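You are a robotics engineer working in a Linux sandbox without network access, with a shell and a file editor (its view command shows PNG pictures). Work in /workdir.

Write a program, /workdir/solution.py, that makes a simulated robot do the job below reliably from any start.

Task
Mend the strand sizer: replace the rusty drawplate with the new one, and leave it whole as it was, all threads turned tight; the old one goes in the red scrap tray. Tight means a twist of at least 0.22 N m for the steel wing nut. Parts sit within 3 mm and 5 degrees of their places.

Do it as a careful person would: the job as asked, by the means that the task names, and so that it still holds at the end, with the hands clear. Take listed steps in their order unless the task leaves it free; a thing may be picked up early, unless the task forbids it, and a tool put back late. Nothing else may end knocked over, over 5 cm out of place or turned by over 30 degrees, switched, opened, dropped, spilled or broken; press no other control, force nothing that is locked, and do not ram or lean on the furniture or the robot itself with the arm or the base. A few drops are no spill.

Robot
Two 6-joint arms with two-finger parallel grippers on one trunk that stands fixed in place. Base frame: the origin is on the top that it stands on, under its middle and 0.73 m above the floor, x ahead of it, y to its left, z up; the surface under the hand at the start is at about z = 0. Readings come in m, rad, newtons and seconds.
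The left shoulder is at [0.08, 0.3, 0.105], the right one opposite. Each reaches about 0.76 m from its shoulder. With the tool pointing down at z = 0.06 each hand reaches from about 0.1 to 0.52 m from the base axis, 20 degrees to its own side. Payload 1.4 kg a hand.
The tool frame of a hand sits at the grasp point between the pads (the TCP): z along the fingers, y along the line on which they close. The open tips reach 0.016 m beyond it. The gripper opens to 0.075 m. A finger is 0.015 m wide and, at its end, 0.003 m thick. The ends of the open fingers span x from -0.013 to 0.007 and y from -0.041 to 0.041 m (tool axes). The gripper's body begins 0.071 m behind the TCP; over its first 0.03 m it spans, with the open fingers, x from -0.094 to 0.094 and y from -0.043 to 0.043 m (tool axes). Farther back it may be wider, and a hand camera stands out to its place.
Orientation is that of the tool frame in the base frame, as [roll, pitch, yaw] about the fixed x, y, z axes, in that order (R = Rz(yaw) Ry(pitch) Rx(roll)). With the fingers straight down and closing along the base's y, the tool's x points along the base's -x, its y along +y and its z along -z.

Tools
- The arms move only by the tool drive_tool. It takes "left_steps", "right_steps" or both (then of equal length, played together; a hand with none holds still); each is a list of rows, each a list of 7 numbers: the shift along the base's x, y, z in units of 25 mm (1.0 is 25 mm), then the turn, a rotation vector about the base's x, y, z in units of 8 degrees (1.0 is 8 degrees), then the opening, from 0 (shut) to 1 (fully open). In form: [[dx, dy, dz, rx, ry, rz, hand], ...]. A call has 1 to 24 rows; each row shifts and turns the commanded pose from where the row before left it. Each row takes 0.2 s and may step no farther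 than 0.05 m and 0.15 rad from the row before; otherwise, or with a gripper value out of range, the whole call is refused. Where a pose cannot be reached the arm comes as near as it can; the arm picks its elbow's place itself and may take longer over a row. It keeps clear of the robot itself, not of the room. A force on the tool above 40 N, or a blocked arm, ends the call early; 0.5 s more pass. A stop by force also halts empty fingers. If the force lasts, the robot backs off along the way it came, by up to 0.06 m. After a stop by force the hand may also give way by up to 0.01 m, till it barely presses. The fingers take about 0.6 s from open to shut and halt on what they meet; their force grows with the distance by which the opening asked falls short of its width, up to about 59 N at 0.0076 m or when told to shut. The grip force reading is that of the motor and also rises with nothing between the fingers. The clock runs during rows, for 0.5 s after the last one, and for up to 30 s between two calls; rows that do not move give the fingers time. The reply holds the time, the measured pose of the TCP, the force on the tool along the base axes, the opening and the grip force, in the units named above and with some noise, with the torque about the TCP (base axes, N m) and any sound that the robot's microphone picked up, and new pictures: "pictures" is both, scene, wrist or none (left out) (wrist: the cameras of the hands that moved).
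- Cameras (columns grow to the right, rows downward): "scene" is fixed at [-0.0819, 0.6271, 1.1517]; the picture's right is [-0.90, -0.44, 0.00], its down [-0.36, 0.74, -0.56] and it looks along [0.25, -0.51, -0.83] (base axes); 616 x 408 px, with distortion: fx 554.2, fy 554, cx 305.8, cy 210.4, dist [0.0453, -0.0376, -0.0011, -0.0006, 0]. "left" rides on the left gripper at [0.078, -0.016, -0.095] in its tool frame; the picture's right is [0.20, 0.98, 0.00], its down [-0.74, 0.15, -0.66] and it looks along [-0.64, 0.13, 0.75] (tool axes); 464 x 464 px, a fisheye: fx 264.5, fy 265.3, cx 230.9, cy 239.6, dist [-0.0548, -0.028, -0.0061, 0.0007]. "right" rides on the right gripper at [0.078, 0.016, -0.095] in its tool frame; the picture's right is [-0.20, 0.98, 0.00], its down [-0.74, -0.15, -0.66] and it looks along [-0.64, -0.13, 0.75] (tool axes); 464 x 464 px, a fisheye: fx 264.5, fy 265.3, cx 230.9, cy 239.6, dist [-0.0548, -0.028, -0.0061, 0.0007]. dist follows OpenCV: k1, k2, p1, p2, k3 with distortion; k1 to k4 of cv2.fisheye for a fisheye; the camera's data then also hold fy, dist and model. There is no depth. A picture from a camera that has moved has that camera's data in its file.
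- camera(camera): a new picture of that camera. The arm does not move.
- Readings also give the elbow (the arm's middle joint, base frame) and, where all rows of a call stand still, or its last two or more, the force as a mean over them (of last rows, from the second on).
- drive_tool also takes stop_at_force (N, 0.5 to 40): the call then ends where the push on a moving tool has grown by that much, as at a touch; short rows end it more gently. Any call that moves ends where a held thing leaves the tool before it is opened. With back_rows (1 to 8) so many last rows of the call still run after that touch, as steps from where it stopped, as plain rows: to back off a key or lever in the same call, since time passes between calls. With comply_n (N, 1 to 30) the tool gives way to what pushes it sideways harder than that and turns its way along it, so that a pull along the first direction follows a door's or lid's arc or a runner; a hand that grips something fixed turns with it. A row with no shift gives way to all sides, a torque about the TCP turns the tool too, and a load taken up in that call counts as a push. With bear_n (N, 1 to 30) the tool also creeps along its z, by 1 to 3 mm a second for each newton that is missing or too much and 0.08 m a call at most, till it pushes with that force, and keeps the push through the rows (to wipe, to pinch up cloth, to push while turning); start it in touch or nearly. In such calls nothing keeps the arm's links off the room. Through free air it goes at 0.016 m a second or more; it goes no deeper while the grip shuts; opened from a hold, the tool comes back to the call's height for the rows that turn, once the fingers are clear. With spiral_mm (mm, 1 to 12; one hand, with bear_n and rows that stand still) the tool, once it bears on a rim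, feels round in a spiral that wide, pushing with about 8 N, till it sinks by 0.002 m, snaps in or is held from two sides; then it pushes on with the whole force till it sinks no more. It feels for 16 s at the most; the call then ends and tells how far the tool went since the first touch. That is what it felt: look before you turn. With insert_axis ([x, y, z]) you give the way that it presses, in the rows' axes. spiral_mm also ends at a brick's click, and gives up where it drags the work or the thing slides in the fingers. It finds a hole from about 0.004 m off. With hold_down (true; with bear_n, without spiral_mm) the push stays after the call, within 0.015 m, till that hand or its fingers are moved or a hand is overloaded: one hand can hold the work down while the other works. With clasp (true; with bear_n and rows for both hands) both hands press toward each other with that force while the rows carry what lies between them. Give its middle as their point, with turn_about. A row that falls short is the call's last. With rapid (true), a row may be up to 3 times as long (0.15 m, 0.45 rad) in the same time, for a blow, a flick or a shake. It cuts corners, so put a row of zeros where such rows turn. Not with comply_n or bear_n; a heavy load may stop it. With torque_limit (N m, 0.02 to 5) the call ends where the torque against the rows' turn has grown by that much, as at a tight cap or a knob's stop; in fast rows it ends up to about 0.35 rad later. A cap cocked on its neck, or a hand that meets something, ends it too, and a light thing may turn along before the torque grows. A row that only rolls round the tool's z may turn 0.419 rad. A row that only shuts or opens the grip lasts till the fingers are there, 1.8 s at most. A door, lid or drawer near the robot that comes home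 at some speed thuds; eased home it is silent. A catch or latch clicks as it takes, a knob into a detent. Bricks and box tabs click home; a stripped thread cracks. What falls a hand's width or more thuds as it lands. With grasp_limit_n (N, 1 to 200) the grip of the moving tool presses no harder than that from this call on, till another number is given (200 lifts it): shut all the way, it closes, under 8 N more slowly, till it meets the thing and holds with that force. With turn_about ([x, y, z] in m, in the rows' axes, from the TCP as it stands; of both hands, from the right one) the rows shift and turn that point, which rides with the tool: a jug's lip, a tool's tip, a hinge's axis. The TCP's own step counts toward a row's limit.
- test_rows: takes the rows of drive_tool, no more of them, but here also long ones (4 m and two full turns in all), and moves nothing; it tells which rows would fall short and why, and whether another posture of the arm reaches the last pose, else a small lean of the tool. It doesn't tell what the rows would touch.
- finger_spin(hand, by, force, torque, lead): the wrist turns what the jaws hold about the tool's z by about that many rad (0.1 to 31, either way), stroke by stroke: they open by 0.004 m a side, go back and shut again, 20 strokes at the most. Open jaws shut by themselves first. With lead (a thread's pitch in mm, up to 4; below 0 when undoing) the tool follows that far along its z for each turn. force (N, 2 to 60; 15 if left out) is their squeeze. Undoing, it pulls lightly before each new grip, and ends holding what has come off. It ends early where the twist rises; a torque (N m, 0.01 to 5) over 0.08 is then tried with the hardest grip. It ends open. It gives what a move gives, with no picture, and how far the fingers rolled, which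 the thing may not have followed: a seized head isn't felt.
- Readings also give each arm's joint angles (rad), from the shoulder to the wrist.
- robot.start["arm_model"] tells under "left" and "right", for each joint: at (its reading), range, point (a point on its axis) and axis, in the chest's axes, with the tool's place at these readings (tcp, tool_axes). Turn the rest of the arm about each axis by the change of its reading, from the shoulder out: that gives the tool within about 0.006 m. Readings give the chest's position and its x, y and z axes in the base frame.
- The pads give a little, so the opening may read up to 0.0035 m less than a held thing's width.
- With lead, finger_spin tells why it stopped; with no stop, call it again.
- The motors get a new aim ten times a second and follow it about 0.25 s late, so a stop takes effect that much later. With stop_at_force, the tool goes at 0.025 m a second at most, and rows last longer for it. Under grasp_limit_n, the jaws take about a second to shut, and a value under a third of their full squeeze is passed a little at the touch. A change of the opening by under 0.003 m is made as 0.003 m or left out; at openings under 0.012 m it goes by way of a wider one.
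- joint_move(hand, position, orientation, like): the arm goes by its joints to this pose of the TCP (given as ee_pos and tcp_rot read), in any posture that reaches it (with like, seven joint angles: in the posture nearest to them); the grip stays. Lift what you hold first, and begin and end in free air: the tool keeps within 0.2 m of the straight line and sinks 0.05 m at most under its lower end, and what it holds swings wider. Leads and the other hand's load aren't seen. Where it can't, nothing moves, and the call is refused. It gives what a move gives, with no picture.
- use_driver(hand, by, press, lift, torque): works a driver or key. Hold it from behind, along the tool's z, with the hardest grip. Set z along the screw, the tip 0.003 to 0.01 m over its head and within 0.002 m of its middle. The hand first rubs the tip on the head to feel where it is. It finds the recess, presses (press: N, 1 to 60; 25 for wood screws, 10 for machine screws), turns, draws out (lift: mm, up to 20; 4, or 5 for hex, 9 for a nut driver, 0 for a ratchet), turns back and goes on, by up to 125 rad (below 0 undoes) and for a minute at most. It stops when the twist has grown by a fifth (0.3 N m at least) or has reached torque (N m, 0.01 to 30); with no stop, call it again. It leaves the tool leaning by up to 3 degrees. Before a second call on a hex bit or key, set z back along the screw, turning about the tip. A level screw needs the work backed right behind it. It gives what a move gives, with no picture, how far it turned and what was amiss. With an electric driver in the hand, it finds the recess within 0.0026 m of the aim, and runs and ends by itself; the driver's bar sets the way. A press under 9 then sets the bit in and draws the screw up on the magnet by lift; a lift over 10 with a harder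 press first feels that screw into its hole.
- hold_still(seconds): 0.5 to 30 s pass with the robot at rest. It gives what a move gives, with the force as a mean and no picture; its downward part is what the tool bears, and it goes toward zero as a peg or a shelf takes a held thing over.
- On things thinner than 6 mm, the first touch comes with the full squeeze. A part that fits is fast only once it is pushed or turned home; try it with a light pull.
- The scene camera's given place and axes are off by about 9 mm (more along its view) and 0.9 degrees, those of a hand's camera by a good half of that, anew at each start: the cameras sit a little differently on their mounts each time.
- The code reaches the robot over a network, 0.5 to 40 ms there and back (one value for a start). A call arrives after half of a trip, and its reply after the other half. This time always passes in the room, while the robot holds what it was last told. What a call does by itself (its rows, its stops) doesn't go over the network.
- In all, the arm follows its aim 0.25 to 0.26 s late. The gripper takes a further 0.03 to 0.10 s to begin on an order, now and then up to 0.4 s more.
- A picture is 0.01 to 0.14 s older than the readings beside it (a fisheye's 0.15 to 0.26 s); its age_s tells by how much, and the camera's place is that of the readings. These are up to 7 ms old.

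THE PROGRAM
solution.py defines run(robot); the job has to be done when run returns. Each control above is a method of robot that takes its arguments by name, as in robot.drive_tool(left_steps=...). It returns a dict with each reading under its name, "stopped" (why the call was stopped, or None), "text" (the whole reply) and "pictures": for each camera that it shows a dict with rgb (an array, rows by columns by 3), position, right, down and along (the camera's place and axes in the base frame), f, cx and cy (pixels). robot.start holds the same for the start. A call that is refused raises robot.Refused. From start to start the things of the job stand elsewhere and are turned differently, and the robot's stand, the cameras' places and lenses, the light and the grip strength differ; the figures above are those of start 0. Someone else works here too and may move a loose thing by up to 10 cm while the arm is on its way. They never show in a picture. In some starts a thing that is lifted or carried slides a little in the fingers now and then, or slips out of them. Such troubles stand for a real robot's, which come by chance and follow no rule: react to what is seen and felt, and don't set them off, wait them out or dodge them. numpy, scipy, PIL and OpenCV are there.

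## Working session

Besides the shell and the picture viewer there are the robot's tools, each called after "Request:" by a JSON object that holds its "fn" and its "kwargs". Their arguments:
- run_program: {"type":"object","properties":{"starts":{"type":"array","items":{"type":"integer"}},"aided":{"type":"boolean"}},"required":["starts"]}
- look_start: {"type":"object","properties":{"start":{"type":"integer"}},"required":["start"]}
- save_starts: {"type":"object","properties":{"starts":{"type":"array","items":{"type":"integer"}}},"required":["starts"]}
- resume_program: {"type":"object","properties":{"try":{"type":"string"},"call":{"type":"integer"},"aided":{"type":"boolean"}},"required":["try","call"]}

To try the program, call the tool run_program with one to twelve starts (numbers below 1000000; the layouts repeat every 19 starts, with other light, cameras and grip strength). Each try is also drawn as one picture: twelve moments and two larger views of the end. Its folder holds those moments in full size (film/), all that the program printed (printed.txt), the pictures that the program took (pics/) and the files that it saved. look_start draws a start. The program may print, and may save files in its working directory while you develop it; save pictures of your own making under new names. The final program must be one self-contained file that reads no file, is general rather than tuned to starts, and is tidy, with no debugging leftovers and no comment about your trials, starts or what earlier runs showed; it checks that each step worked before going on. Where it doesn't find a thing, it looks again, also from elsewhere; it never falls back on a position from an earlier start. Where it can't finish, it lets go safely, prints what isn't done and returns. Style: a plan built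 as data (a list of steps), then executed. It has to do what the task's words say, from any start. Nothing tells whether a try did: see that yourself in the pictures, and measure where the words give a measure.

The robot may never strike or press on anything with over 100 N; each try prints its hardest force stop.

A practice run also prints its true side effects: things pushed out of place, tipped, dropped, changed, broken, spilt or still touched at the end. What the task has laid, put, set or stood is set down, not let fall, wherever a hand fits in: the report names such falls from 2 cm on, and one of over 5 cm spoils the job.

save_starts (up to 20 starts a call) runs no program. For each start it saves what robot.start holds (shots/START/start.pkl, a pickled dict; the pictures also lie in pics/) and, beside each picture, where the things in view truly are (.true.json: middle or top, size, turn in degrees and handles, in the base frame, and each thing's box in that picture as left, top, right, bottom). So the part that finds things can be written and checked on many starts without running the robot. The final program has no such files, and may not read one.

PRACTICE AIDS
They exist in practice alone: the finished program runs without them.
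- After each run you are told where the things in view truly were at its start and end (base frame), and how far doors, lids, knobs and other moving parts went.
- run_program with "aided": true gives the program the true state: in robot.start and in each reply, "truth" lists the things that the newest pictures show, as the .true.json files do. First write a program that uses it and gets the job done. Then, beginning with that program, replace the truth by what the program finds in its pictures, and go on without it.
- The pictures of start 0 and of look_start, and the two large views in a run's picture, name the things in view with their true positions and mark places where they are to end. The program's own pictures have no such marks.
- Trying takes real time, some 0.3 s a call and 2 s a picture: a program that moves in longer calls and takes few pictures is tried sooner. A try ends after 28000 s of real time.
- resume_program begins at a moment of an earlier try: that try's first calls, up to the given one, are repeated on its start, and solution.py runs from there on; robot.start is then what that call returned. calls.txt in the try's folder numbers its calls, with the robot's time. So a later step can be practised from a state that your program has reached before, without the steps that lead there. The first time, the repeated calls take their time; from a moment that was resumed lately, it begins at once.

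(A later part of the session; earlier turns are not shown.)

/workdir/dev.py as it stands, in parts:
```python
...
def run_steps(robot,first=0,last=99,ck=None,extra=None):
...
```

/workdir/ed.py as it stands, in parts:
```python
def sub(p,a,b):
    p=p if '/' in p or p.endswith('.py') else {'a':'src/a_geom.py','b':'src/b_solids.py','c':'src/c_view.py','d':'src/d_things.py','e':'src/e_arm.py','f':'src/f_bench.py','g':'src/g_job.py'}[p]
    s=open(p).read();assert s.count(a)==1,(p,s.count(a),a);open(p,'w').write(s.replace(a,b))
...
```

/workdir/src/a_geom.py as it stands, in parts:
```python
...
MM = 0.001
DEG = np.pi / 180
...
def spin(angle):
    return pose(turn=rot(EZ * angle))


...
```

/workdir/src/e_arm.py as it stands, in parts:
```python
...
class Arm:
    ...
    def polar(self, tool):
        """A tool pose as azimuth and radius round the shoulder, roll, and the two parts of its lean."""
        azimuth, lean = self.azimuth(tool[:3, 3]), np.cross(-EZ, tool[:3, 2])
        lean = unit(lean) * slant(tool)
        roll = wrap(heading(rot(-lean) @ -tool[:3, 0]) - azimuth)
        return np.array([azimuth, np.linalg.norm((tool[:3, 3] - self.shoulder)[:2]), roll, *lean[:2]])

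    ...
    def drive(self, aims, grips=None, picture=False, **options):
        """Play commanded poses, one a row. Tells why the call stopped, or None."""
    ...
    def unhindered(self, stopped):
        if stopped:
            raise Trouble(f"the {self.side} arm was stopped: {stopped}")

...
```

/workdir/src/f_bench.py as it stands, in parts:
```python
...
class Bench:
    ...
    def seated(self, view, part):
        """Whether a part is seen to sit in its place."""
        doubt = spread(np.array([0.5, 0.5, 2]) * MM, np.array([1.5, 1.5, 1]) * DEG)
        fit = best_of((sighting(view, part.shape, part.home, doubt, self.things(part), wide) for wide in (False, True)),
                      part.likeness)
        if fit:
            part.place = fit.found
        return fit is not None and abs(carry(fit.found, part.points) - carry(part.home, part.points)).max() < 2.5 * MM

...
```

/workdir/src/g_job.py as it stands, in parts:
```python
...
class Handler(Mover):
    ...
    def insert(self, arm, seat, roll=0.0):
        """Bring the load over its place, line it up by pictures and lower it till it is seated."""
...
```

```bash
cd /workdir && cat src/g_job.py
```

```text
from f_bench import *  # dev


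# ---------------------------------------------------------------- moving about

REST_HEIGHT, VIEW_HEIGHT = 0.165, 0.185


def swept(tools, gap, load=None, held=None):
    """Points all over a hand and its load, at each of these tool poses."""
    points = np.vstack([hand_points(gap)] + ([carry(held, load.points)] if load else []))
    return np.vstack([carry(tool, points) for tool in tools])


class Mover:
    """Takes the hands about the bench, one at a time, and looks for things."""

    def __init__(self, robot):
        self.robot, self.bench = robot, Bench()
        self.arms = [Arm(robot, side) for side in ("left", "right")]
        self.scene = None

    def travel(self, arm, goal):
        for other in self.arms:
            if other is not arm and not other.resting:
                self.rest(other)
        self.go(arm, goal)

    def go(self, arm, goal):
        """Go up, round the shoulder and down to a pose, no higher than it takes to keep clear of all things."""
        arm.resting, start = False, arm.tool
        ends = arm.polar(start), arm.polar(goal)
        way, roll = np.linalg.norm((goal - start)[:2, 3]), abs(ends[1][2] - ends[0][2])
        stations = np.linspace(*ends, 3 + 2 * int(max(way / 0.022, roll / 0.38)))
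        for height in max(start[2, 3], goal[2, 3]) + np.arange(0, 0.2, 0.006):
            path = [arm.eased(arm.at_polar(height, *station))[0] for station in stations]
            if height > 0.19 or self.bench.clearance(swept(path, arm.gap, arm.load, arm.held), arm.load) > 8 * MM:
                break
        legs = [path[:1]] if height > start[2, 3] + 4 * MM else []
        legs += [path[2::2], [goal]] if height > goal[2, 3] + 4 * MM else [[*path[2:-1:2], goal]]
        for leg in legs:
            arm.unhindered(arm.move(*leg, stride=0.028 if arm.load else 0.035))

    def rest(self, arm):
        self.go(arm, arm.drawn_in(REST_HEIGHT, -10 * DEG, 0))
        arm.resting = True

    def scene_view(self):
        view = View(self.robot.camera(camera="scene")["pictures"]["scene"])
        if self.scene is not None:
            view.pose, view.doubt = self.scene, spread(2 * MM, 0.1 * DEG)
        return view

    def sweep(self, arm):
        """Pictures from a raised hand, from the robot's middle round to the hand's own side."""
        for roll in (45, -25, -90):
            self.travel(arm, arm.drawn_in(VIEW_HEIGHT, 45 * DEG, roll * DEG))
            yield self.bench.look(arm)

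    def views(self):
        """Pictures of the whole bench, from one place after another."""
        for arm in self.arms:
            if not arm.resting:
                self.rest(arm)
        yield self.scene_view()
        for arm in self.arms:
            yield from self.sweep(arm)

    def find(self, thing, view=None):
        """Find a thing anywhere in a picture, or else anywhere on the bench."""
        if not (view and self.bench.find(view, thing) or any(self.bench.find(view, thing) for view in self.views())):
            raise Trouble(f"the {thing.name} is nowhere to be seen")

    def find_sizer(self):
        bench = self.bench
        for view in self.views():
            fit = spot(view, bench.landmark()[0], "green", 94 * MM, bench.parts["clamp bar"].size[:2], least=0.4)
            if fit:
                eye, seen = view.pose[:3, 3], fit.found[:3, 3]
                sizer = pose(eye + (seen - eye) * eye[2] / (eye[2] - seen[2]), upright(fit.found))
                for arm in self.arms:
                    arm.anchor(sizer, on_top(20 * MM, 2 * DEG, 2 * MM))
                bench.sizer.place, bench.robot.place = pose(), inv(sizer)
                if not view.fisheye:
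                    self.scene = view.pose = inv(sizer) @ view.pose
                    bench.bare |= bare_cells(view)
                return
        raise Trouble("the sizer is nowhere to be seen")

    def survey(self):
        """Find the sizer, the tray, the rack with the new plate, and the bench's bare places."""
        bench = self.bench
        if bench.sizer.place is None:
            for arm in self.arms:
                bench.know_fingers(arm, View(self.robot.start["pictures"][arm.side]))
            self.find_sizer()
        for arm in self.arms:
            for view in self.sweep(arm):
                bench.find(view, bench.rack if arm.side == "right" else bench.tray)
        for thing in (bench.rack, bench.tray):
            if thing.place is None:
                self.find(thing)


# ---------------------------------------------------------------- taking and placing parts

class Handler(Mover):
    """Takes parts, and sets them down on the bench or into their places."""

    def choose(self, part, *places):
        """The arm and the grasp that serve best to take a part and to bring it to these places."""
        charted = self.bench.charted()

        def cost(arm, grasp):
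            first = part.place @ grasp
            roll, points = abs(arm.polar(first)[2]), swept([first], part.opening)
            room = self.bench.clearance(points, part)
            if roll > MOST_ROLL - 5 * DEG or room < 0.5 * MM:
                return np.inf
            tools = [place @ grasp for place in places]
            tools = [first] + [arm.at_polar(tool[2, 3], *arm.polar(tool)[:2]) if part.round else tool for tool in tools]
            return (sum(4 * arm.strain(tool) + 0.3 * arm.polar(tool)[1] for tool in tools) + 0.01 * roll
                    + slant(grasp) + 3 * abs(grasp[1, 3])
                    + 20 * max(0, 12 * MM - room) + (not part.mounted) * (1 - at_cells(charted, points).mean()))

        least, arm, grasp = min(((cost(arm, grasp), arm, grasp) for arm in self.arms for grasp in part.grasps),
                                key=lambda option: option[0])
        if least == np.inf:
            raise Trouble(f"no hand gets at the {part.name}")
        return arm, grasp

    @staticmethod
    def above(part, grasp):
        """How far the hand has to be above a grasp for its fingertips to clear the part and its stud."""
        top = max(part.size[2], STUD_TOP - part.place[2, 3] if part.round and part.place[2, 3] > POST_TOP else 0)
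        return EZ * (top - grasp[2, 3] + TIP + 10 * MM)

    def reach_for(self, arm, part, grasp):
        """Bring the open fingers round a part, steering by pictures."""
        self.travel(arm, shifted(part.place @ grasp, self.above(part, grasp)))
        arm.open(part.opening)
        for rise, within in ((self.above(part, grasp), 2 * MM), (0, MM)):
            view = self.bench.look(arm)
            if not (part.mounted or self.bench.follow(view, part)):
                self.find(part, view)
                raise Trouble(f"the {part.name} was not where it had been")
            arm.settle(shifted(part.place @ grasp, rise), within)
            if np.any(rise):
                arm.unhindered(arm.creep(shifted(part.place @ grasp, EZ * 2 * MM), 12 * MM, stop_at_force=25))

    def grip(self, arm, part):
        arm.open(part.width + 4 * MM, max(part.width - 9 * MM, 0), grasp_limit_n=200)
        if not -4.5 * MM < arm.gap - part.width < 2 * MM:
            raise Trouble(f"the fingers did not close on the {part.name}")

    def lift(self, arm, part):
        """Draw a gripped part straight up till it is free, and see how it has come along."""
        arm.load, arm.held = part, inv(arm.tool) @ part.place
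        part.place, part.mounted = None, False
        self.bench.racked &= part is not self.bench.new
        self.draw_up(arm)
        self.bench.look(arm)

    @staticmethod
    def draw_up(arm):
        part, place = arm.load, arm.tool @ arm.held
        threaded = np.linalg.norm((place - part.home)[:2, 3]) < 0.01
        rise = part.entry + 10 * MM - place[2, 3] if threaded else 0.026
        if rise > 2 * MM:
            arm.unhindered(arm.creep(shifted(arm.tool, EZ * rise), 8 * MM, stop_at_force=30))

    def take(self, part, *places):
        """The arm that holds a part, after taking it if none does."""
        for arm in self.arms:
            if arm.load is part:
                return arm
        if part.place is None:
            self.find(part)
        arm, grasp = self.choose(part, *places)
        self.reach_for(arm, part, grasp)
        self.grip(arm, part)
        self.lift(arm, part)
        return arm

    def lower(self, arm, tool, beyond=5 * MM):
        """Go down to a pose and a little beyond, till the load bears. Tells how far above the pose that was."""
        near, stopped = shifted(tool, EZ * 5 * MM), None
        if arm.tool[2, 3] > near[2, 3] + 3 * MM:
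            stopped = arm.creep(near, 8 * MM, stop_at_force=18)
        stopped = stopped or arm.creep(shifted(tool, -EZ * beyond), 2 * MM, stop_at_force=8)
        if stopped and "force" not in stopped:
            arm.unhindered(stopped)
        return arm.tool[2, 3] - tool[2, 3]

    def release(self, arm, place):
        """Let go of a load that stands at this place, and draw the hand up clear of it."""
        part, grasp = arm.load, inv(arm.held)
        arm.relax()
        arm.load, part.place = None, place
        arm.open(part.width + 4 * MM, part.opening)
        arm.unhindered(arm.move(shifted(arm.tool, self.above(part, grasp)), stride=0.015))

    def parking(self, arm, part, held, reserved=()):
        """A bare place for a part, close to the sizer, with room for the hand."""
        bench = self.bench
        room, charted = bench.elbow_room(list(reserved)), bench.charted()
        cells = GRID[::4, ::4].reshape(-1, 3)
        radius = np.linalg.norm((cells - arm.shoulder)[:, :2], axis=1)
        cells = cells[(at_cells(room, cells) > 25 * MM) & (radius > 0.16) & (radius < 0.4)]
        options = []
        for yaw in np.arange(-180, 180, 30 if part.round else 15) * DEG:
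            least = at_cells(room, cells[:, None] + carry(spin(yaw), part.points)).min(1)
            hand = swept([spin(yaw) @ inv(held)], part.opening)
            known = at_cells(charted, cells[:, None] + hand).all(1)
            cost = np.linalg.norm(cells - part.home[:3, 3] * (1, 1, 0), axis=1) - 2 * least.clip(0, 0.04)
            for at, value in zip(cells[known & (least > 12 * MM)], cost[known & (least > 12 * MM)]):
                roll = abs(wrap(yaw + heading(-inv(held)[:3, 0]) - arm.azimuth(at)))
                if roll < 100 * DEG:
                    options.append((value + 0.01 * roll, pose(at) @ spin(yaw)))
        for _, place in sorted(options, key=lambda option: option[0]):
            tools = [shifted(place @ inv(held), EZ * rise) for rise in (0, 0.03)]
            if bench.clearance(swept(tools, part.opening), part) > 18 * MM and not any(map(arm.strain, tools)):
                return place
        raise Trouble(f"there is no bare place for the {part.name}")

    def park(self, arm):
        """Set the load down on the bench. The bar's place is kept free for it."""
        part, bar, reserved = arm.load, self.bench.parts["clamp bar"], []
        if bar.mounted:
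            porter, grasp = self.choose(bar, self.freed(bar))
            reserved = [copy(bar)]
            reserved[0].place = self.parking(porter, bar, inv(grasp))
        place = self.parking(arm, part, arm.held, reserved)
        self.travel(arm, shifted(place @ inv(arm.held), EZ * 0.02))
        self.bench.look(arm)
        arm.settle(shifted(place @ inv(arm.held), EZ * 0.015), 2 * MM)
        if self.lower(arm, place @ inv(arm.held), 8 * MM) > 6 * MM:
            self.bench.bare &= np.linalg.norm(GRID - place[:3, 3], axis=2) > part.size.max()
            raise Trouble(f"something is in the way of the {part.name}")
        self.release(arm, upright(arm.tool @ arm.held))
        self.bench.follow(self.bench.look(arm), part)

    @staticmethod
    def freed(part, by=6 * MM):
        """A part's place straight above its home, just free of the sizer."""
        return pose([*part.home[:2, 3], part.entry + by])

    def sidestep(self, arm):
        """Take a plate to the side of the sizer, so that it passes the studs at a distance."""
        beside = shifted(self.freed(arm.load, 10 * MM), EX * np.sign(arm.shoulder[0]) * 0.045)
        self.travel(arm, beside @ inv(arm.held))

    def aim(self, arm, place):
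        """The tool pose that brings the load to a place. A round part keeps its turn."""
        if arm.load.round:
            place = pose(place[:3, 3], upright(arm.tool @ arm.held))
        return place @ inv(arm.held)

    def insert(self, arm, seat, roll=0.0):
        """Bring the load over its place, line it up by pictures and lower it till it is seated."""
        part = arm.load
        over = self.freed(part, 10 * MM) @ inv(arm.held)
        if part.entry < STUD_TOP and np.linalg.norm((arm.tool - over)[:2, 3]) > 0.01:
            self.sidestep(arm)
        self.travel(arm, arm.at_polar(over[2, 3], *arm.polar(over)[:2], roll) if part.round else over)
        for rise, within in ((7 * MM, MM), (4 * MM, 0.6 * MM)):
            self.bench.look(arm)
            arm.settle(self.aim(arm, self.freed(part, rise)), within)
        if self.lower(arm, self.aim(arm, self.freed(part, -4 * MM)), 2 * MM) > MM:
            raise Trouble(f"the {part.name} did not go in")
        if self.lower(arm, self.aim(arm, seat)) > 3.5 * MM:
            raise Trouble(f"the {part.name} stuck on its way down")


# ---------------------------------------------------------------- the steps of the job

STROKE_END, WINGS_PASS = 90 * DEG, 64 * MM


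class Job(Handler):

    def take_off(self, part):
        if part.mounted or part.place is None:
            self.park(self.take(part, self.freed(part)))

    def put_on(self, part):
        arm = self.take(part, self.freed(part), part.home)
        self.insert(arm, part.home)
        self.release(arm, part.home)
        if not self.bench.seated(self.bench.look(arm), part):
            raise Trouble(f"the {part.name} does not sit in its place")
        part.place, part.mounted = part.home, True

    def scrap(self, part):
        """Stand the plate in the tray, and let it sink flat against a finger."""
        tray = self.bench.tray
        stand = pose((-24 * MM, 0, 4 * MM))
        arm = self.take(part, self.freed(part), tray.place @ stand)
        if np.linalg.norm(arm.tool[:2, 3]) < 0.03:
            self.sidestep(arm)
        self.travel(arm, shifted(tray.place @ stand, EZ * 0.04) @ inv(arm.held))
        view = self.bench.look(arm)
        if not self.bench.follow(view, tray):
            self.find(tray, view)
            raise Trouble("the tray was not where it had been")
        arm.settle(shifted(tray.place @ stand, EZ * 0.03) @ inv(arm.held), 2 * MM)
        if self.lower(arm, tray.place @ stand @ inv(arm.held), 8 * MM) > 6 * MM:
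            raise Trouble("the plate did not reach the tray's floor")
        arm.relax()
        start, across, tips = arm.tool, tray.place[:3, 0], inv(arm.held)[2, 3] - TIP
        aims, gaps = [], []
        for lean in np.arange(0, 91, 6) * DEG:
            top = part.size[2] * np.array([np.sin(lean), np.cos(lean)])
            height = np.clip(top[1] - 20 * MM, 6 * MM, tips)
            gap = 12 * MM + 63 * MM * np.sin(lean) ** 2
            aims.append(arm.aim_for(shifted(start, across * (top[0] + 2 * MM - gap / 2) * (lean > 0) + EZ * (height - tips))))
            gaps.append(gap / 0.075)
        arm.load = None
        arm.unhindered(arm.drive([aim for aim in aims for _ in range(2)], [gap for gap in gaps for _ in range(2)]))
        arm.unhindered(arm.move(shifted(arm.tool, EZ * 0.06), stride=0.015))
        self.bench.look(arm)

    # ---- the wing nuts

    @staticmethod
    def on_nut(arm, part, roll):
        at = carry(part.place, part.grasps[0][:3, 3])
        return arm.at_polar(at[2], *arm.polar(pose(at))[:2], roll)

    def rolling(self, arm, part, to, lead=0.0):
        """The commands that roll the hand round a stud, rising by `lead` for each rad."""
        start = arm.polar(arm.tool)[2]
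        rolls = np.linspace(start, to, 2 + int(abs(to - start) / 0.402))[1:]
        return arm.way(arm.aim, [shifted(self.on_nut(arm, part, roll), EZ * lead * (roll - start)) for roll in rolls])

    def stroke(self, arm, part, to, limit):
        """Turn a gripped nut along its thread. Tells why the turn stopped short, or None."""
        start, lead = arm.polar(arm.tool)[2], PITCH / (2 * np.pi)
        stopped = arm.drive(self.rolling(arm, part, to, lead), torque_limit=limit)
        turned = arm.polar(arm.tool)[2] - start
        part.place = shifted(part.place @ spin(turned), EZ * lead * turned)
        return stopped

    def regrip(self, arm, part, roll):
        """Open wide, roll back over the wings and take the hub again."""
        aims = [arm.aim] + self.rolling(arm, part, roll)
        arm.unhindered(arm.drive(aims, [WINGS_PASS / 0.075] * len(aims)))
        self.grip(arm, part)

    def wing_roll(self, arm, part, way):
        """The roll at which the fingers lie along the wings, at the start of a stroke this way round."""
        roll = heading(part.place[:3, 0]) - arm.azimuth(part.place[:3, 3])
        return wrap(roll + way * 30 * DEG, np.pi) - way * 30 * DEG

    def take_hub(self, part, way):
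        """Take a nut that is on its stud by its hub. Where the wings were misjudged, a light grip finds the way."""
        arm = min(self.arms, key=lambda arm: arm.polar(part.place)[1])
        over = self.above(part, part.grasps[0])
        self.travel(arm, shifted(self.on_nut(arm, part, self.wing_roll(arm, part, way)), over))
        arm.open(WINGS_PASS)
        self.bench.look(arm)
        roll = arm.polar(arm.tool)[2]
        arm.settle(shifted(self.on_nut(arm, part, roll), over), 2 * MM)
        arm.unhindered(arm.creep(shifted(self.on_nut(arm, part, roll), EZ * 2 * MM), 12 * MM, stop_at_force=25))
        self.bench.follow_nut(self.bench.look(arm), part)
        for _ in range(7):
            roll = self.wing_roll(arm, part, way)
            arm.unhindered(arm.drive(self.rolling(arm, part, roll)))
            arm.settle(self.on_nut(arm, part, roll), MM)
            arm.open(0, grasp_limit_n=8)
            if arm.gap < part.width + 1.5 * MM:
                self.grip(arm, part)
                return arm
            arm.open(WINGS_PASS)
            part.place = part.place @ spin(27 * DEG)
        raise Trouble(f"the fingers do not get at the hub of the {part.name}")

    def comes_off(self, arm):
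        """Whether the gripped nut follows a light pull."""
        start, aim = arm.tool, arm.aim
        arm.creep(shifted(start, EZ * 7 * MM), 3.5 * MM)
        if arm.tool[2, 3] - start[2, 3] > 4 * MM:
            return True
        arm.drive(arm.line(arm.aim, aim, 7 * MM))
        return False

    def unscrew(self, part):
        if part.mounted:
            arm = self.take_hub(part, 1)
            for stroke in range(20):
                stopped = self.stroke(arm, part, STROKE_END, 0.35)
                if (stopped or part.place[2, 3] > THREAD_TOP - 2 * MM) and self.comes_off(arm):
                    part.place = shifted(part.place, EZ * 6 * MM)
                    self.lift(arm, part)
                    break
                arm.unhindered(stopped)
                self.regrip(arm, part, -STROKE_END)
            else:
                raise Trouble(f"the {part.name} does not come off")
        self.take_off(part)

    def screw_on(self, part):
        if part.mounted:
            arm = self.take_hub(part, -1)
        else:
            arm = self.take(part, self.freed(part))
            start = pose([*part.home[:2, 3], THREAD_TOP])
            self.insert(arm, start, STROKE_END)
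            arm.relax()
            part.place, part.mounted, arm.load = pose(start[:3, 3], upright(arm.tool @ arm.held)), True, None
        for stroke in range(20):
            if self.stroke(arm, part, -STROKE_END, 0.3):
                break
            self.regrip(arm, part, STROKE_END)
        else:
            raise Trouble(f"the {part.name} does not get tight")
        self.tighten(arm, part)
        arm.relax()
        arm.open(part.width + 6 * MM, WINGS_PASS)
        arm.unhindered(arm.move(shifted(arm.tool, self.above(part, part.grasps[0])), stride=0.015))
        self.bench.follow_nut(self.bench.look(arm), part)

    def tighten(self, arm, part):
        """Turn on in small steps till the twist is well over what is asked."""
        slack = arm.torque[2]
        for step in range(1, 16):
            aim = arm.aim @ spin(4 * DEG)
            arm.unhindered(arm.drive([aim] * 3))
            if arm.torque[2] - slack > 0.45:
                return
        raise Trouble(f"the {part.name} does not get tight")

    def withdraw(self):
        for arm in self.arms:
            self.rest(arm)

    # ---- going through the plan

    def recover(self):
        """After a trouble: note what has left the fingers, and bring the hand up into free air."""
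        for arm in self.arms:
            if arm.load and arm.gap < max(arm.load.width - 6 * MM, 0.7 * MM):
                arm.load = None
            if arm.load:
                self.draw_up(arm)
            elif not arm.resting:
                arm.open(min(arm.gap + 0.02, 0.075))
                arm.move(shifted(arm.tool, EZ * np.clip(0.155 - arm.tool[2, 3], 0.005, 0.05)), stride=0.015)

    def attempt(self, step, name):
        """Do a step of the plan, anew after a trouble. Tells whether it is done."""
        for tried in range(4):
            try:
                if tried:
                    self.recover()
                getattr(self, step)(*([self.bench.parts[name]] if name else []))
                return True
            except (Trouble, self.robot.Refused) as trouble:
                print(f"{step} {name or ''}: {trouble}")
        return False


PLAN = [
    ("survey", None),
    ("unscrew", "right wing nut"),
    ("unscrew", "left wing nut"),
    ("take_off", "left collar"),
    ("take_off", "right collar"),
    ("take_off", "clamp bar"),
    ("scrap", "rusty plate"),
    ("put_on", "new plate"),
    ("put_on", "clamp bar"),
    ("put_on", "right collar"),
    ("put_on", "left collar"),
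    ("screw_on", "left wing nut"),
    ("screw_on", "right wing nut"),
    ("withdraw", None),
]
```

```bash
cd /workdir && cat solution.py; echo ------; cat dev.py; echo ------; cat src/a_geom.py src/b_solids.py; echo -----; cat show.sh ed.py
```

```text
import sys; sys.path.insert(0,'/workdir')
import dev
def run(robot): dev.run_steps(robot,7,99,ck='018_start3')
------
"""dev harness: runs PLAN steps with checkpoints, logs and overlays"""
from dv import *
import os, traceback, g_job, f_bench, c_view
from g_job import *
SKIP=('left_','right_','chest','clock','right joints','left joints','stops so','taken')
class Rec:
    def __init__(s,robot,n0=0): s.robot=robot;s.start=robot.start;s.Refused=robot.Refused;s.log=[('start',{},robot.start)];s.truth=robot.start.get('truth');s.n=n0;s.clock=0
    def __getattr__(s,n):
        def f(**k):
            r=getattr(s.robot,n)(**k);s.n+=1;s.log.append((n,k,{a:b for a,b in r.items() if a!='pictures' or KEEP}));s.clock=r.get('clock',s.clock)
            if r.get('truth'): s.truth=r['truth']
            ex=[l for l in r['text'].split('\n') if l and not l.startswith(SKIP)]
            if ex and n!='camera': print('   !',s.n,[e[:95] for e in ex])
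            return r
        return f
KEEP=False
G=dict(R=None,fits=[],view=None,job=None,origin=None)
_fit=Fit.__init__
def fit_init(self,view,*a,**k):
    _fit(self,view,*a,**k);self.view=view;G['fits'].append(self)
Fit.__init__=fit_init
def flush():
    v=G['view']
    if v is None: return
    im=canvas(v,2);best={}
    for f in G['fits']:
        if f.view is v and hasattr(f,'good'):
            k=len(f.outline.view.size)*0+f.nplanes
            if k not in best or f.match>=best[k].match: best[k]=f
    for f in best.values(): drawfit(im,f)
    cv2.imwrite(f'v{v.n:04d}.jpg',label(im,f'{v.n} '+' '.join(f'{f.match:.2f}/{f.count}' for f in best.values())))
    G['fits']=[];G['view']=None
def fit_init2(self,view,shape,*a,**k):
    self.nplanes=len(shape.planes);fit_init(self,view,shape,*a,**k)
Fit.__init__=fit_init2
_pic=Arm.picture
def picture(self):
    flush();r=self.robot.camera(camera=self.side)['pictures'][self.side];v=View(r);v.n=G['R'].n;G['view']=v;v.shot=r;return v
Arm.picture=picture
_sv=Mover.scene_view
def scene_view(self):
    flush();v=_sv(self);v.n=G['R'].n;G['view']=v;return v
Mover.scene_view=scene_view
_look=Bench.look
def look(self,arm):
    t0=arm.tool;h0=arm.held;v=_look(self,arm)
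    s=f'  look {v.n} {arm.side} tool {arm.tool[:3,3]*1000} located {getattr(v,"located",None)} jump {np.r_[(arm.tool-t0)[:3,3]*1000,np.degrees(rotvec(arm.tool@inv(t0)))]}'
    if arm.load: s+=f'\n       felt {getattr(v,"felt",None)} held {arm.held[:3,3]*1000} change {mmdeg(six_of(inv(h0)@arm.held))} at {mmdeg(six_of(arm.tool@arm.held))}'
    print(s);truth()
    os.makedirs('views',exist_ok=True)
    pickle.dump(dict(shot=v.shot,pose=v.pose,doubt=v.doubt,hand=arm.hand,gap=arm.gap,side=arm.side,load=arm.load and arm.load.name,held=arm.held,
        places={t.name:t.place for t in self.things()},mounted={p.name:p.mounted for p in self.parts.values()},truth=G['R'].truth,origin=G['origin']),open(f'views/{v.n:04d}.pkl','wb'))
    return v
Bench.look=look
def truth():
    R=G['R']
    if not R.truth: return
    if G['origin'] is None:
        c=[t['centre'] for t in R.truth if t['name']=='green clamp bar']
        if c: G['origin']=np.array([c[0][0],c[0][1],0])
    if G['origin'] is None: return
    now={(t['name'][-9:],*np.round((np.array(t['centre'])-G['origin'])*1000).astype(int).tolist(),t['yaw'],t['tilt']) for t in R.truth if 'centre' in t}
    seen=G.setdefault('seen',set());new=now-seen;seen|=now
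    if new: print('       truth',sorted(new))
def traced(cls,name,show=lambda s,a,r:''):
    old=getattr(cls,name)
    def f(self,*a,**k):
        r=old(self,*a,**k);print(f'  {name} #{G["R"].n} t={G["R"].clock}',show(self,a,r));return r
    setattr(cls,name,f)
def st(arm): return f'tool {arm.tool[:3,3]*1000} roll {np.degrees(arm.polar(arm.tool)[2]):.0f} lag {(arm.reading-arm.aim)[:3,3]*1000} F {arm.force} Tz {arm.torque[2]:.2f} gap {arm.gap*1000:.1f}'
traced(Handler,'choose',lambda s,a,r:f'{a[0].name} {r[0].side} {r[1][:3,3]*1000} lean {np.degrees(slant(r[1])):.0f} yaw {np.degrees(heading(-r[1][:3,0])):.0f}')
traced(Handler,'parking',lambda s,a,r:f'{a[1].name} {mmdeg(six_of(r))}')
traced(Handler,'lower',lambda s,a,r:f'above {r*1000:.1f} '+st(a[0]))
traced(Handler,'lift',lambda s,a,r:st(a[0]))
traced(Mover,'go',lambda s,a,r:st(a[0]))
traced(Job,'stroke',lambda s,a,r:f'{r} z {a[1].place[2,3]*1000:.1f} '+st(a[0]))
traced(Job,'comes_off',lambda s,a,r:f'{r} '+st(a[0]))
traced(Job,'tighten',lambda s,a,r:st(a[0]))
traced(Arm,'settle',lambda s,a,r:f'miss {s.miss(a[0])*1000:.1f} '+st(s))
for nm in ('follow','find','follow_nut','seated'): traced(Bench,nm,lambda s,a,r:f'{a[1].name} {r} '+(f'{mmdeg(six_of(a[1].place))}' if a[1].place is not None else ''))
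def save(job,name):
    rs=[(a,a.robot,a.reply) for a in job.arms];R=job.robot;job.robot=None
    for a,_,r in rs: a.robot=None;a.reply={k:v for k,v in r.items() if k!='pictures'}
    pickle.dump((job,R.n,G['origin']),open(name,'wb'));job.robot=R
    for a,_,r in rs: a.robot=R;a.reply=r
def load(name,robot):
    job,n,G['origin']=pickle.load(open(name,'rb'));R=Rec(robot,n);job.robot=R
    fresh=Bench()
    for old,new in zip([job.bench.sizer,job.bench.robot,job.bench.tray,job.bench.rack,*job.bench.parts.values()],[fresh.sizer,fresh.robot,fresh.tray,fresh.rack,*fresh.parts.values()]):
        keep={k:v for k,v in old.__dict__.items() if k in('place','mounted')};old.__dict__.update(new.__dict__);old.__dict__.update(keep)
    for a in job.arms: a.robot=R
    return job,R
def run_steps(robot,first=0,last=99,ck=None,extra=None):
    sys.stdout=open('out.txt','w',buffering=1);t0=time.time()
    if ck: job,R=load(f'/workdir/runs/{ck}/ck{first}.pkl',robot)
    else: R=Rec(robot);job=None
    G['R']=R;truth()
    try:
        job=job or Job(R)
        if extra: extra(job,R)
        else:
          for i,(step,name) in list(enumerate(PLAN))[first:last]:
            print(f'== {i} {step} {name} call {R.n} t={R.clock} real {time.time()-t0:.0f}')
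            if hasattr(job,'attempt'):
                if not job.attempt(step,name): print('GAVE UP',i,step,name,file=sys.__stdout__);break
            else: getattr(job,step)(*([job.bench.parts[name]] if name else []))
            save(job,f'ck{i+1}.pkl')
    except Exception as e:
        traceback.print_exc(file=sys.stdout);print('FAILED',repr(e),file=sys.__stdout__)
    finally:
        flush();print('real',time.time()-t0,'cpu',time.process_time());pickle.dump(R.log,open('log.pkl','wb'));sys.stdout=sys.__stdout__
        if job: save(job,'end.pkl')
------
from copy import copy

import cv2
import numpy as np
from scipy.spatial import ConvexHull
from scipy.spatial.transform import Rotation

MM = 0.001
DEG = np.pi / 180
EX, EY, EZ = np.eye(3)


# ---------------------------------------------------------------- rigid motions

def rot(vector):
    return Rotation.from_rotvec(np.array(vector, float)).as_matrix()


def rotvec(matrix):
    return Rotation.from_matrix(matrix[:3, :3]).as_rotvec()


def pose(at=(0, 0, 0), turn=None):
    out = np.eye(4)
    out[:3, 3] = at
    if turn is not None:
        out[:3, :3] = turn[:3, :3]
    return out


def inv(frame):
    return pose(-frame[:3, :3].T @ frame[:3, 3], frame[:3, :3].T)


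def carry(frame, points):
    return np.asarray(points, float) @ frame[:3, :3].T + frame[:3, 3]


def motion(six):
    """The rigid motion of a shift and a rotation vector."""
    return pose(six[:3], rot(six[3:]))


def six_of(frame):
    return np.r_[frame[:3, 3], rotvec(frame)]


def spin(angle):
    return pose(turn=rot(EZ * angle))


def shifted(frame, by):
    return pose(frame[:3, 3] + by, frame)


def unit(vector):
    return vector / (np.linalg.norm(vector, axis=-1, keepdims=True) + 1e-12)


def wrap(angle, period=2 * np.pi):
    return (angle + period / 2) % period - period / 2


def slant(frame):
    """The angle between a frame's z and the vertical."""
    return np.arccos(min(abs(frame[2, 2]), 1))


def heading(vector):
    return np.arctan2(vector[1], vector[0])


def tilt(lean, toward):
    """The turn that makes downward fingers lean toward a heading."""
    return rot(lean * np.array([np.sin(toward), -np.cos(toward), 0]))


def downward(at, yaw, lean=0.0, toward=0.0):
    """A tool pose with the fingers down and the camera looking along `yaw`; the fingers may lean."""
    return pose(at, tilt(lean, toward) @ rot(EZ * yaw) @ np.diag([-1.0, 1, -1]))
from a_geom import *  # dev


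# ---------------------------------------------------------------- solids

# Colours as (log red/green, log blue/green), which shadows hardly change.
TINT = {"grey": (0, 0), "steel": (0, 0), "black": (0, 0), "wood": (0.26, -0.45), "green": (-0.45, -0.30),
        "brass": (0.25, -1.20), "rust": (0.80, -0.55), "red": (1.05, -0.10)}
COLOURS = list(TINT)
TINTS = np.array(list(TINT.values()), float)


class Shape:
    """A rigid thing made of convex pieces, each given by its corners (mm) and its colour."""

    def __init__(self, *pieces):
        self.pieces = pieces
        planes, starts, ends, sides, owner = [], [], [], [], []
        count = 0
        for index, (corners, _) in enumerate(pieces):
            hull = ConvexHull(np.asarray(corners, float) * MM)
            starts.append(sum(map(len, planes)))
            planes.append(np.unique(hull.equations.round(7), axis=0))
            for face, others in enumerate(hull.neighbors):
                for k, other in enumerate(others):
                    normals = hull.equations[[face, other], :3]
                    if other > face and normals[0] @ normals[1] < 0.99999:
                        ends.append(np.delete(hull.simplices[face], k) + count)
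                        sides.append(normals)
                        owner.append(index)
            count += len(corners)
        self.corners = np.vstack([corners for corners, _ in pieces]) * MM
        self.planes, self.starts = np.vstack(planes), np.array(starts)
        self.ends, self.sides, self.owner = np.array(ends), np.array(sides), np.array(owner)
        self.sharp = (self.sides[:, 0] * self.sides[:, 1]).sum(1) < 0.6
        self.colour = np.array([COLOURS.index(colour) for _, colour in pieces])

    def cast(self, eye, rays):
        """How far each ray goes before it meets the shape, and the piece that it meets."""
        slope = rays @ self.planes[:, :3].T
        reach = -(self.planes[:, :3] @ eye + self.planes[:, 3]) / np.where(abs(slope) < 1e-9, 1e-9, slope)
        enter = np.maximum.reduceat(np.where(slope < 0, reach, -np.inf), self.starts, axis=1)
        leave = np.minimum.reduceat(np.where(slope >= 0, reach, np.inf), self.starts, axis=1)
        depth = np.where((enter < leave) & (enter > 0), enter, np.inf)
        return depth.min(1), depth.argmin(1)

    def outline(self, eye, spacing, most):
        """Sample the edges that face the eye, at least `spacing` rad apart: edge numbers and shares along them."""
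        a, b = self.corners[self.ends[:, 0]], self.corners[self.ends[:, 1]]
        facing = (self.sides * (eye - a)[:, None]).sum(2) > 0
        drawn = np.flatnonzero((facing[:, 0] != facing[:, 1]) | (self.sharp & facing[:, 0]))
        seen = np.linalg.norm(unit(a - eye) - unit(b - eye), axis=1)[drawn]
        counts = np.ceil(seen / max(spacing, seen.sum() / most) - 0.25).astype(int)
        edges = np.repeat(drawn, counts)
        order = np.arange(len(edges)) - np.repeat(np.cumsum(counts) - counts, counts)
        return edges, (order + 0.5) / np.repeat(counts, counts)


def box(xs, ys, zs):
    return [(x, y, z) for x in xs for y in ys for z in zs]


def drum(radius, zs, y=0.0, sides=16):
    angles = np.arange(sides) * 2 * np.pi / sides
    return [(radius * np.cos(a), y + radius * np.sin(a), z) for z in zs for a in angles]


def both(size):
    return -size, size
-----
#!/bin/bash
# show.sh rundir [from-pattern [to-pattern]]
sed -n "/${2:-==}/,/${3:-^real}/p" runs/$1/out.txt | grep -v 'File\|\^\^\|~~~' | sed "s/[\"']stopped in row \([0-9]*\) [^:]*: the force on the tool changed.*/touch \1/; s/  */ /g; s/\[ /[/g; s/ \]/]/g" | cut -c1-190
def sub(p,a,b):
    p=p if '/' in p or p.endswith('.py') else {'a':'src/a_geom.py','b':'src/b_solids.py','c':'src/c_view.py','d':'src/d_things.py','e':'src/e_arm.py','f':'src/f_bench.py','g':'src/g_job.py'}[p]
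    s=open(p).read();assert s.count(a)==1,(p,s.count(a),a);open(p,'w').write(s.replace(a,b))
def cut(p,a,b,new):
    """replace from marker a up to (not including) marker b"""
    p=p if '/' in p or p.endswith('.py') else {'a':'src/a_geom.py','b':'src/b_solids.py','c':'src/c_view.py','d':'src/d_things.py','e':'src/e_arm.py','f':'src/f_bench.py','g':'src/g_job.py'}[p]
    s=open(p).read();assert s.count(a)==1,(p,s.count(a),a);i=s.index(a);j=s.index(b,i+1) if b else len(s);open(p,'w').write(s[:i]+new+s[j:])
```

```bash
cd /workdir && python3 - <<'E'
from ed import *
sub('g','''        slack = arm.torque[2]
        for step in range(1, 16):
            aim = arm.aim @ spin(4 * DEG)
            arm.unhindered(arm.drive([aim] * 3))
            if arm.torque[2] - slack > 0.45:
                return''','''        enough = max(arm.torque[2] + 0.35, 0.5)
        for step in range(1, 16):
            aim = arm.aim @ spin(4 * DEG)
            arm.unhindered(arm.drive([aim] * 3))
            print('   tz', arm.torque[2], np.degrees(arm.polar(arm.tool)[2]))  # dev
            if arm.torque[2] > enough:
                return''')
sub('f','.max() < 2.5 * MM','.max() < 3 * MM')
E
cat > solution.py <<'E'
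import sys; sys.path.insert(0,'/workdir')
import dev
def run(robot): dev.run_steps(robot,0,99)
E
cat dv.py | head -30; free -m; df -h /workdir | tail -1; du -sh runs
```

```text
import sys; sys.path[:0]=['/workdir/src','/workdir']
import pickle, time
from c_view import *
from sheet import sheet
np.set_printoptions(precision=2,suppress=True,linewidth=170)
def toolpose(r,h): return pose(r[h+'_ee_pos'],Rotation.from_euler('xyz',r[h+'_tcp_rot']).as_matrix())
def canvas(view,s=2): return cv2.resize(np.clip(view.rgb[...,::-1],0,255).astype(np.uint8),None,fx=s,fy=s,interpolation=cv2.INTER_CUBIC)
def dots(im,px,col,s=2,r=1):
    for p in px: cv2.circle(im,tuple(np.round(((p+.5)*s-.5)*16).astype(int).tolist()),int(r*16),col,-1,cv2.LINE_AA,4)
def drawshape(im,view,shape,place,others=(),col=(255,0,255),s=2,r=0.7):
    o=Outline(view,shape,place,others,margin=0.5); dots(im,o.pixels(place),col,s,r)
def drawfit(im,f,s=2,r=0.8):
    if not hasattr(f,'good'): return
    px=f.outline.pixels(f.place); dots(im,px[f.good],(0,255,0),s,r); dots(im,px[~f.good],(0,0,255),s,r)
def mmdeg(x): return np.r_[x[:3]*1000,np.degrees(x[3:])]
def label(im,t): cv2.putText(im,str(t),(3,18),0,.6,(0,255,255),2); return im
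               total        used        free      shared  buff/cache   available
Mem:            3984         301        3728          13         157        3683
Swap:              0           0           0
/dev/vda        252G  2.3G   79G   3% /
418M	runs
```

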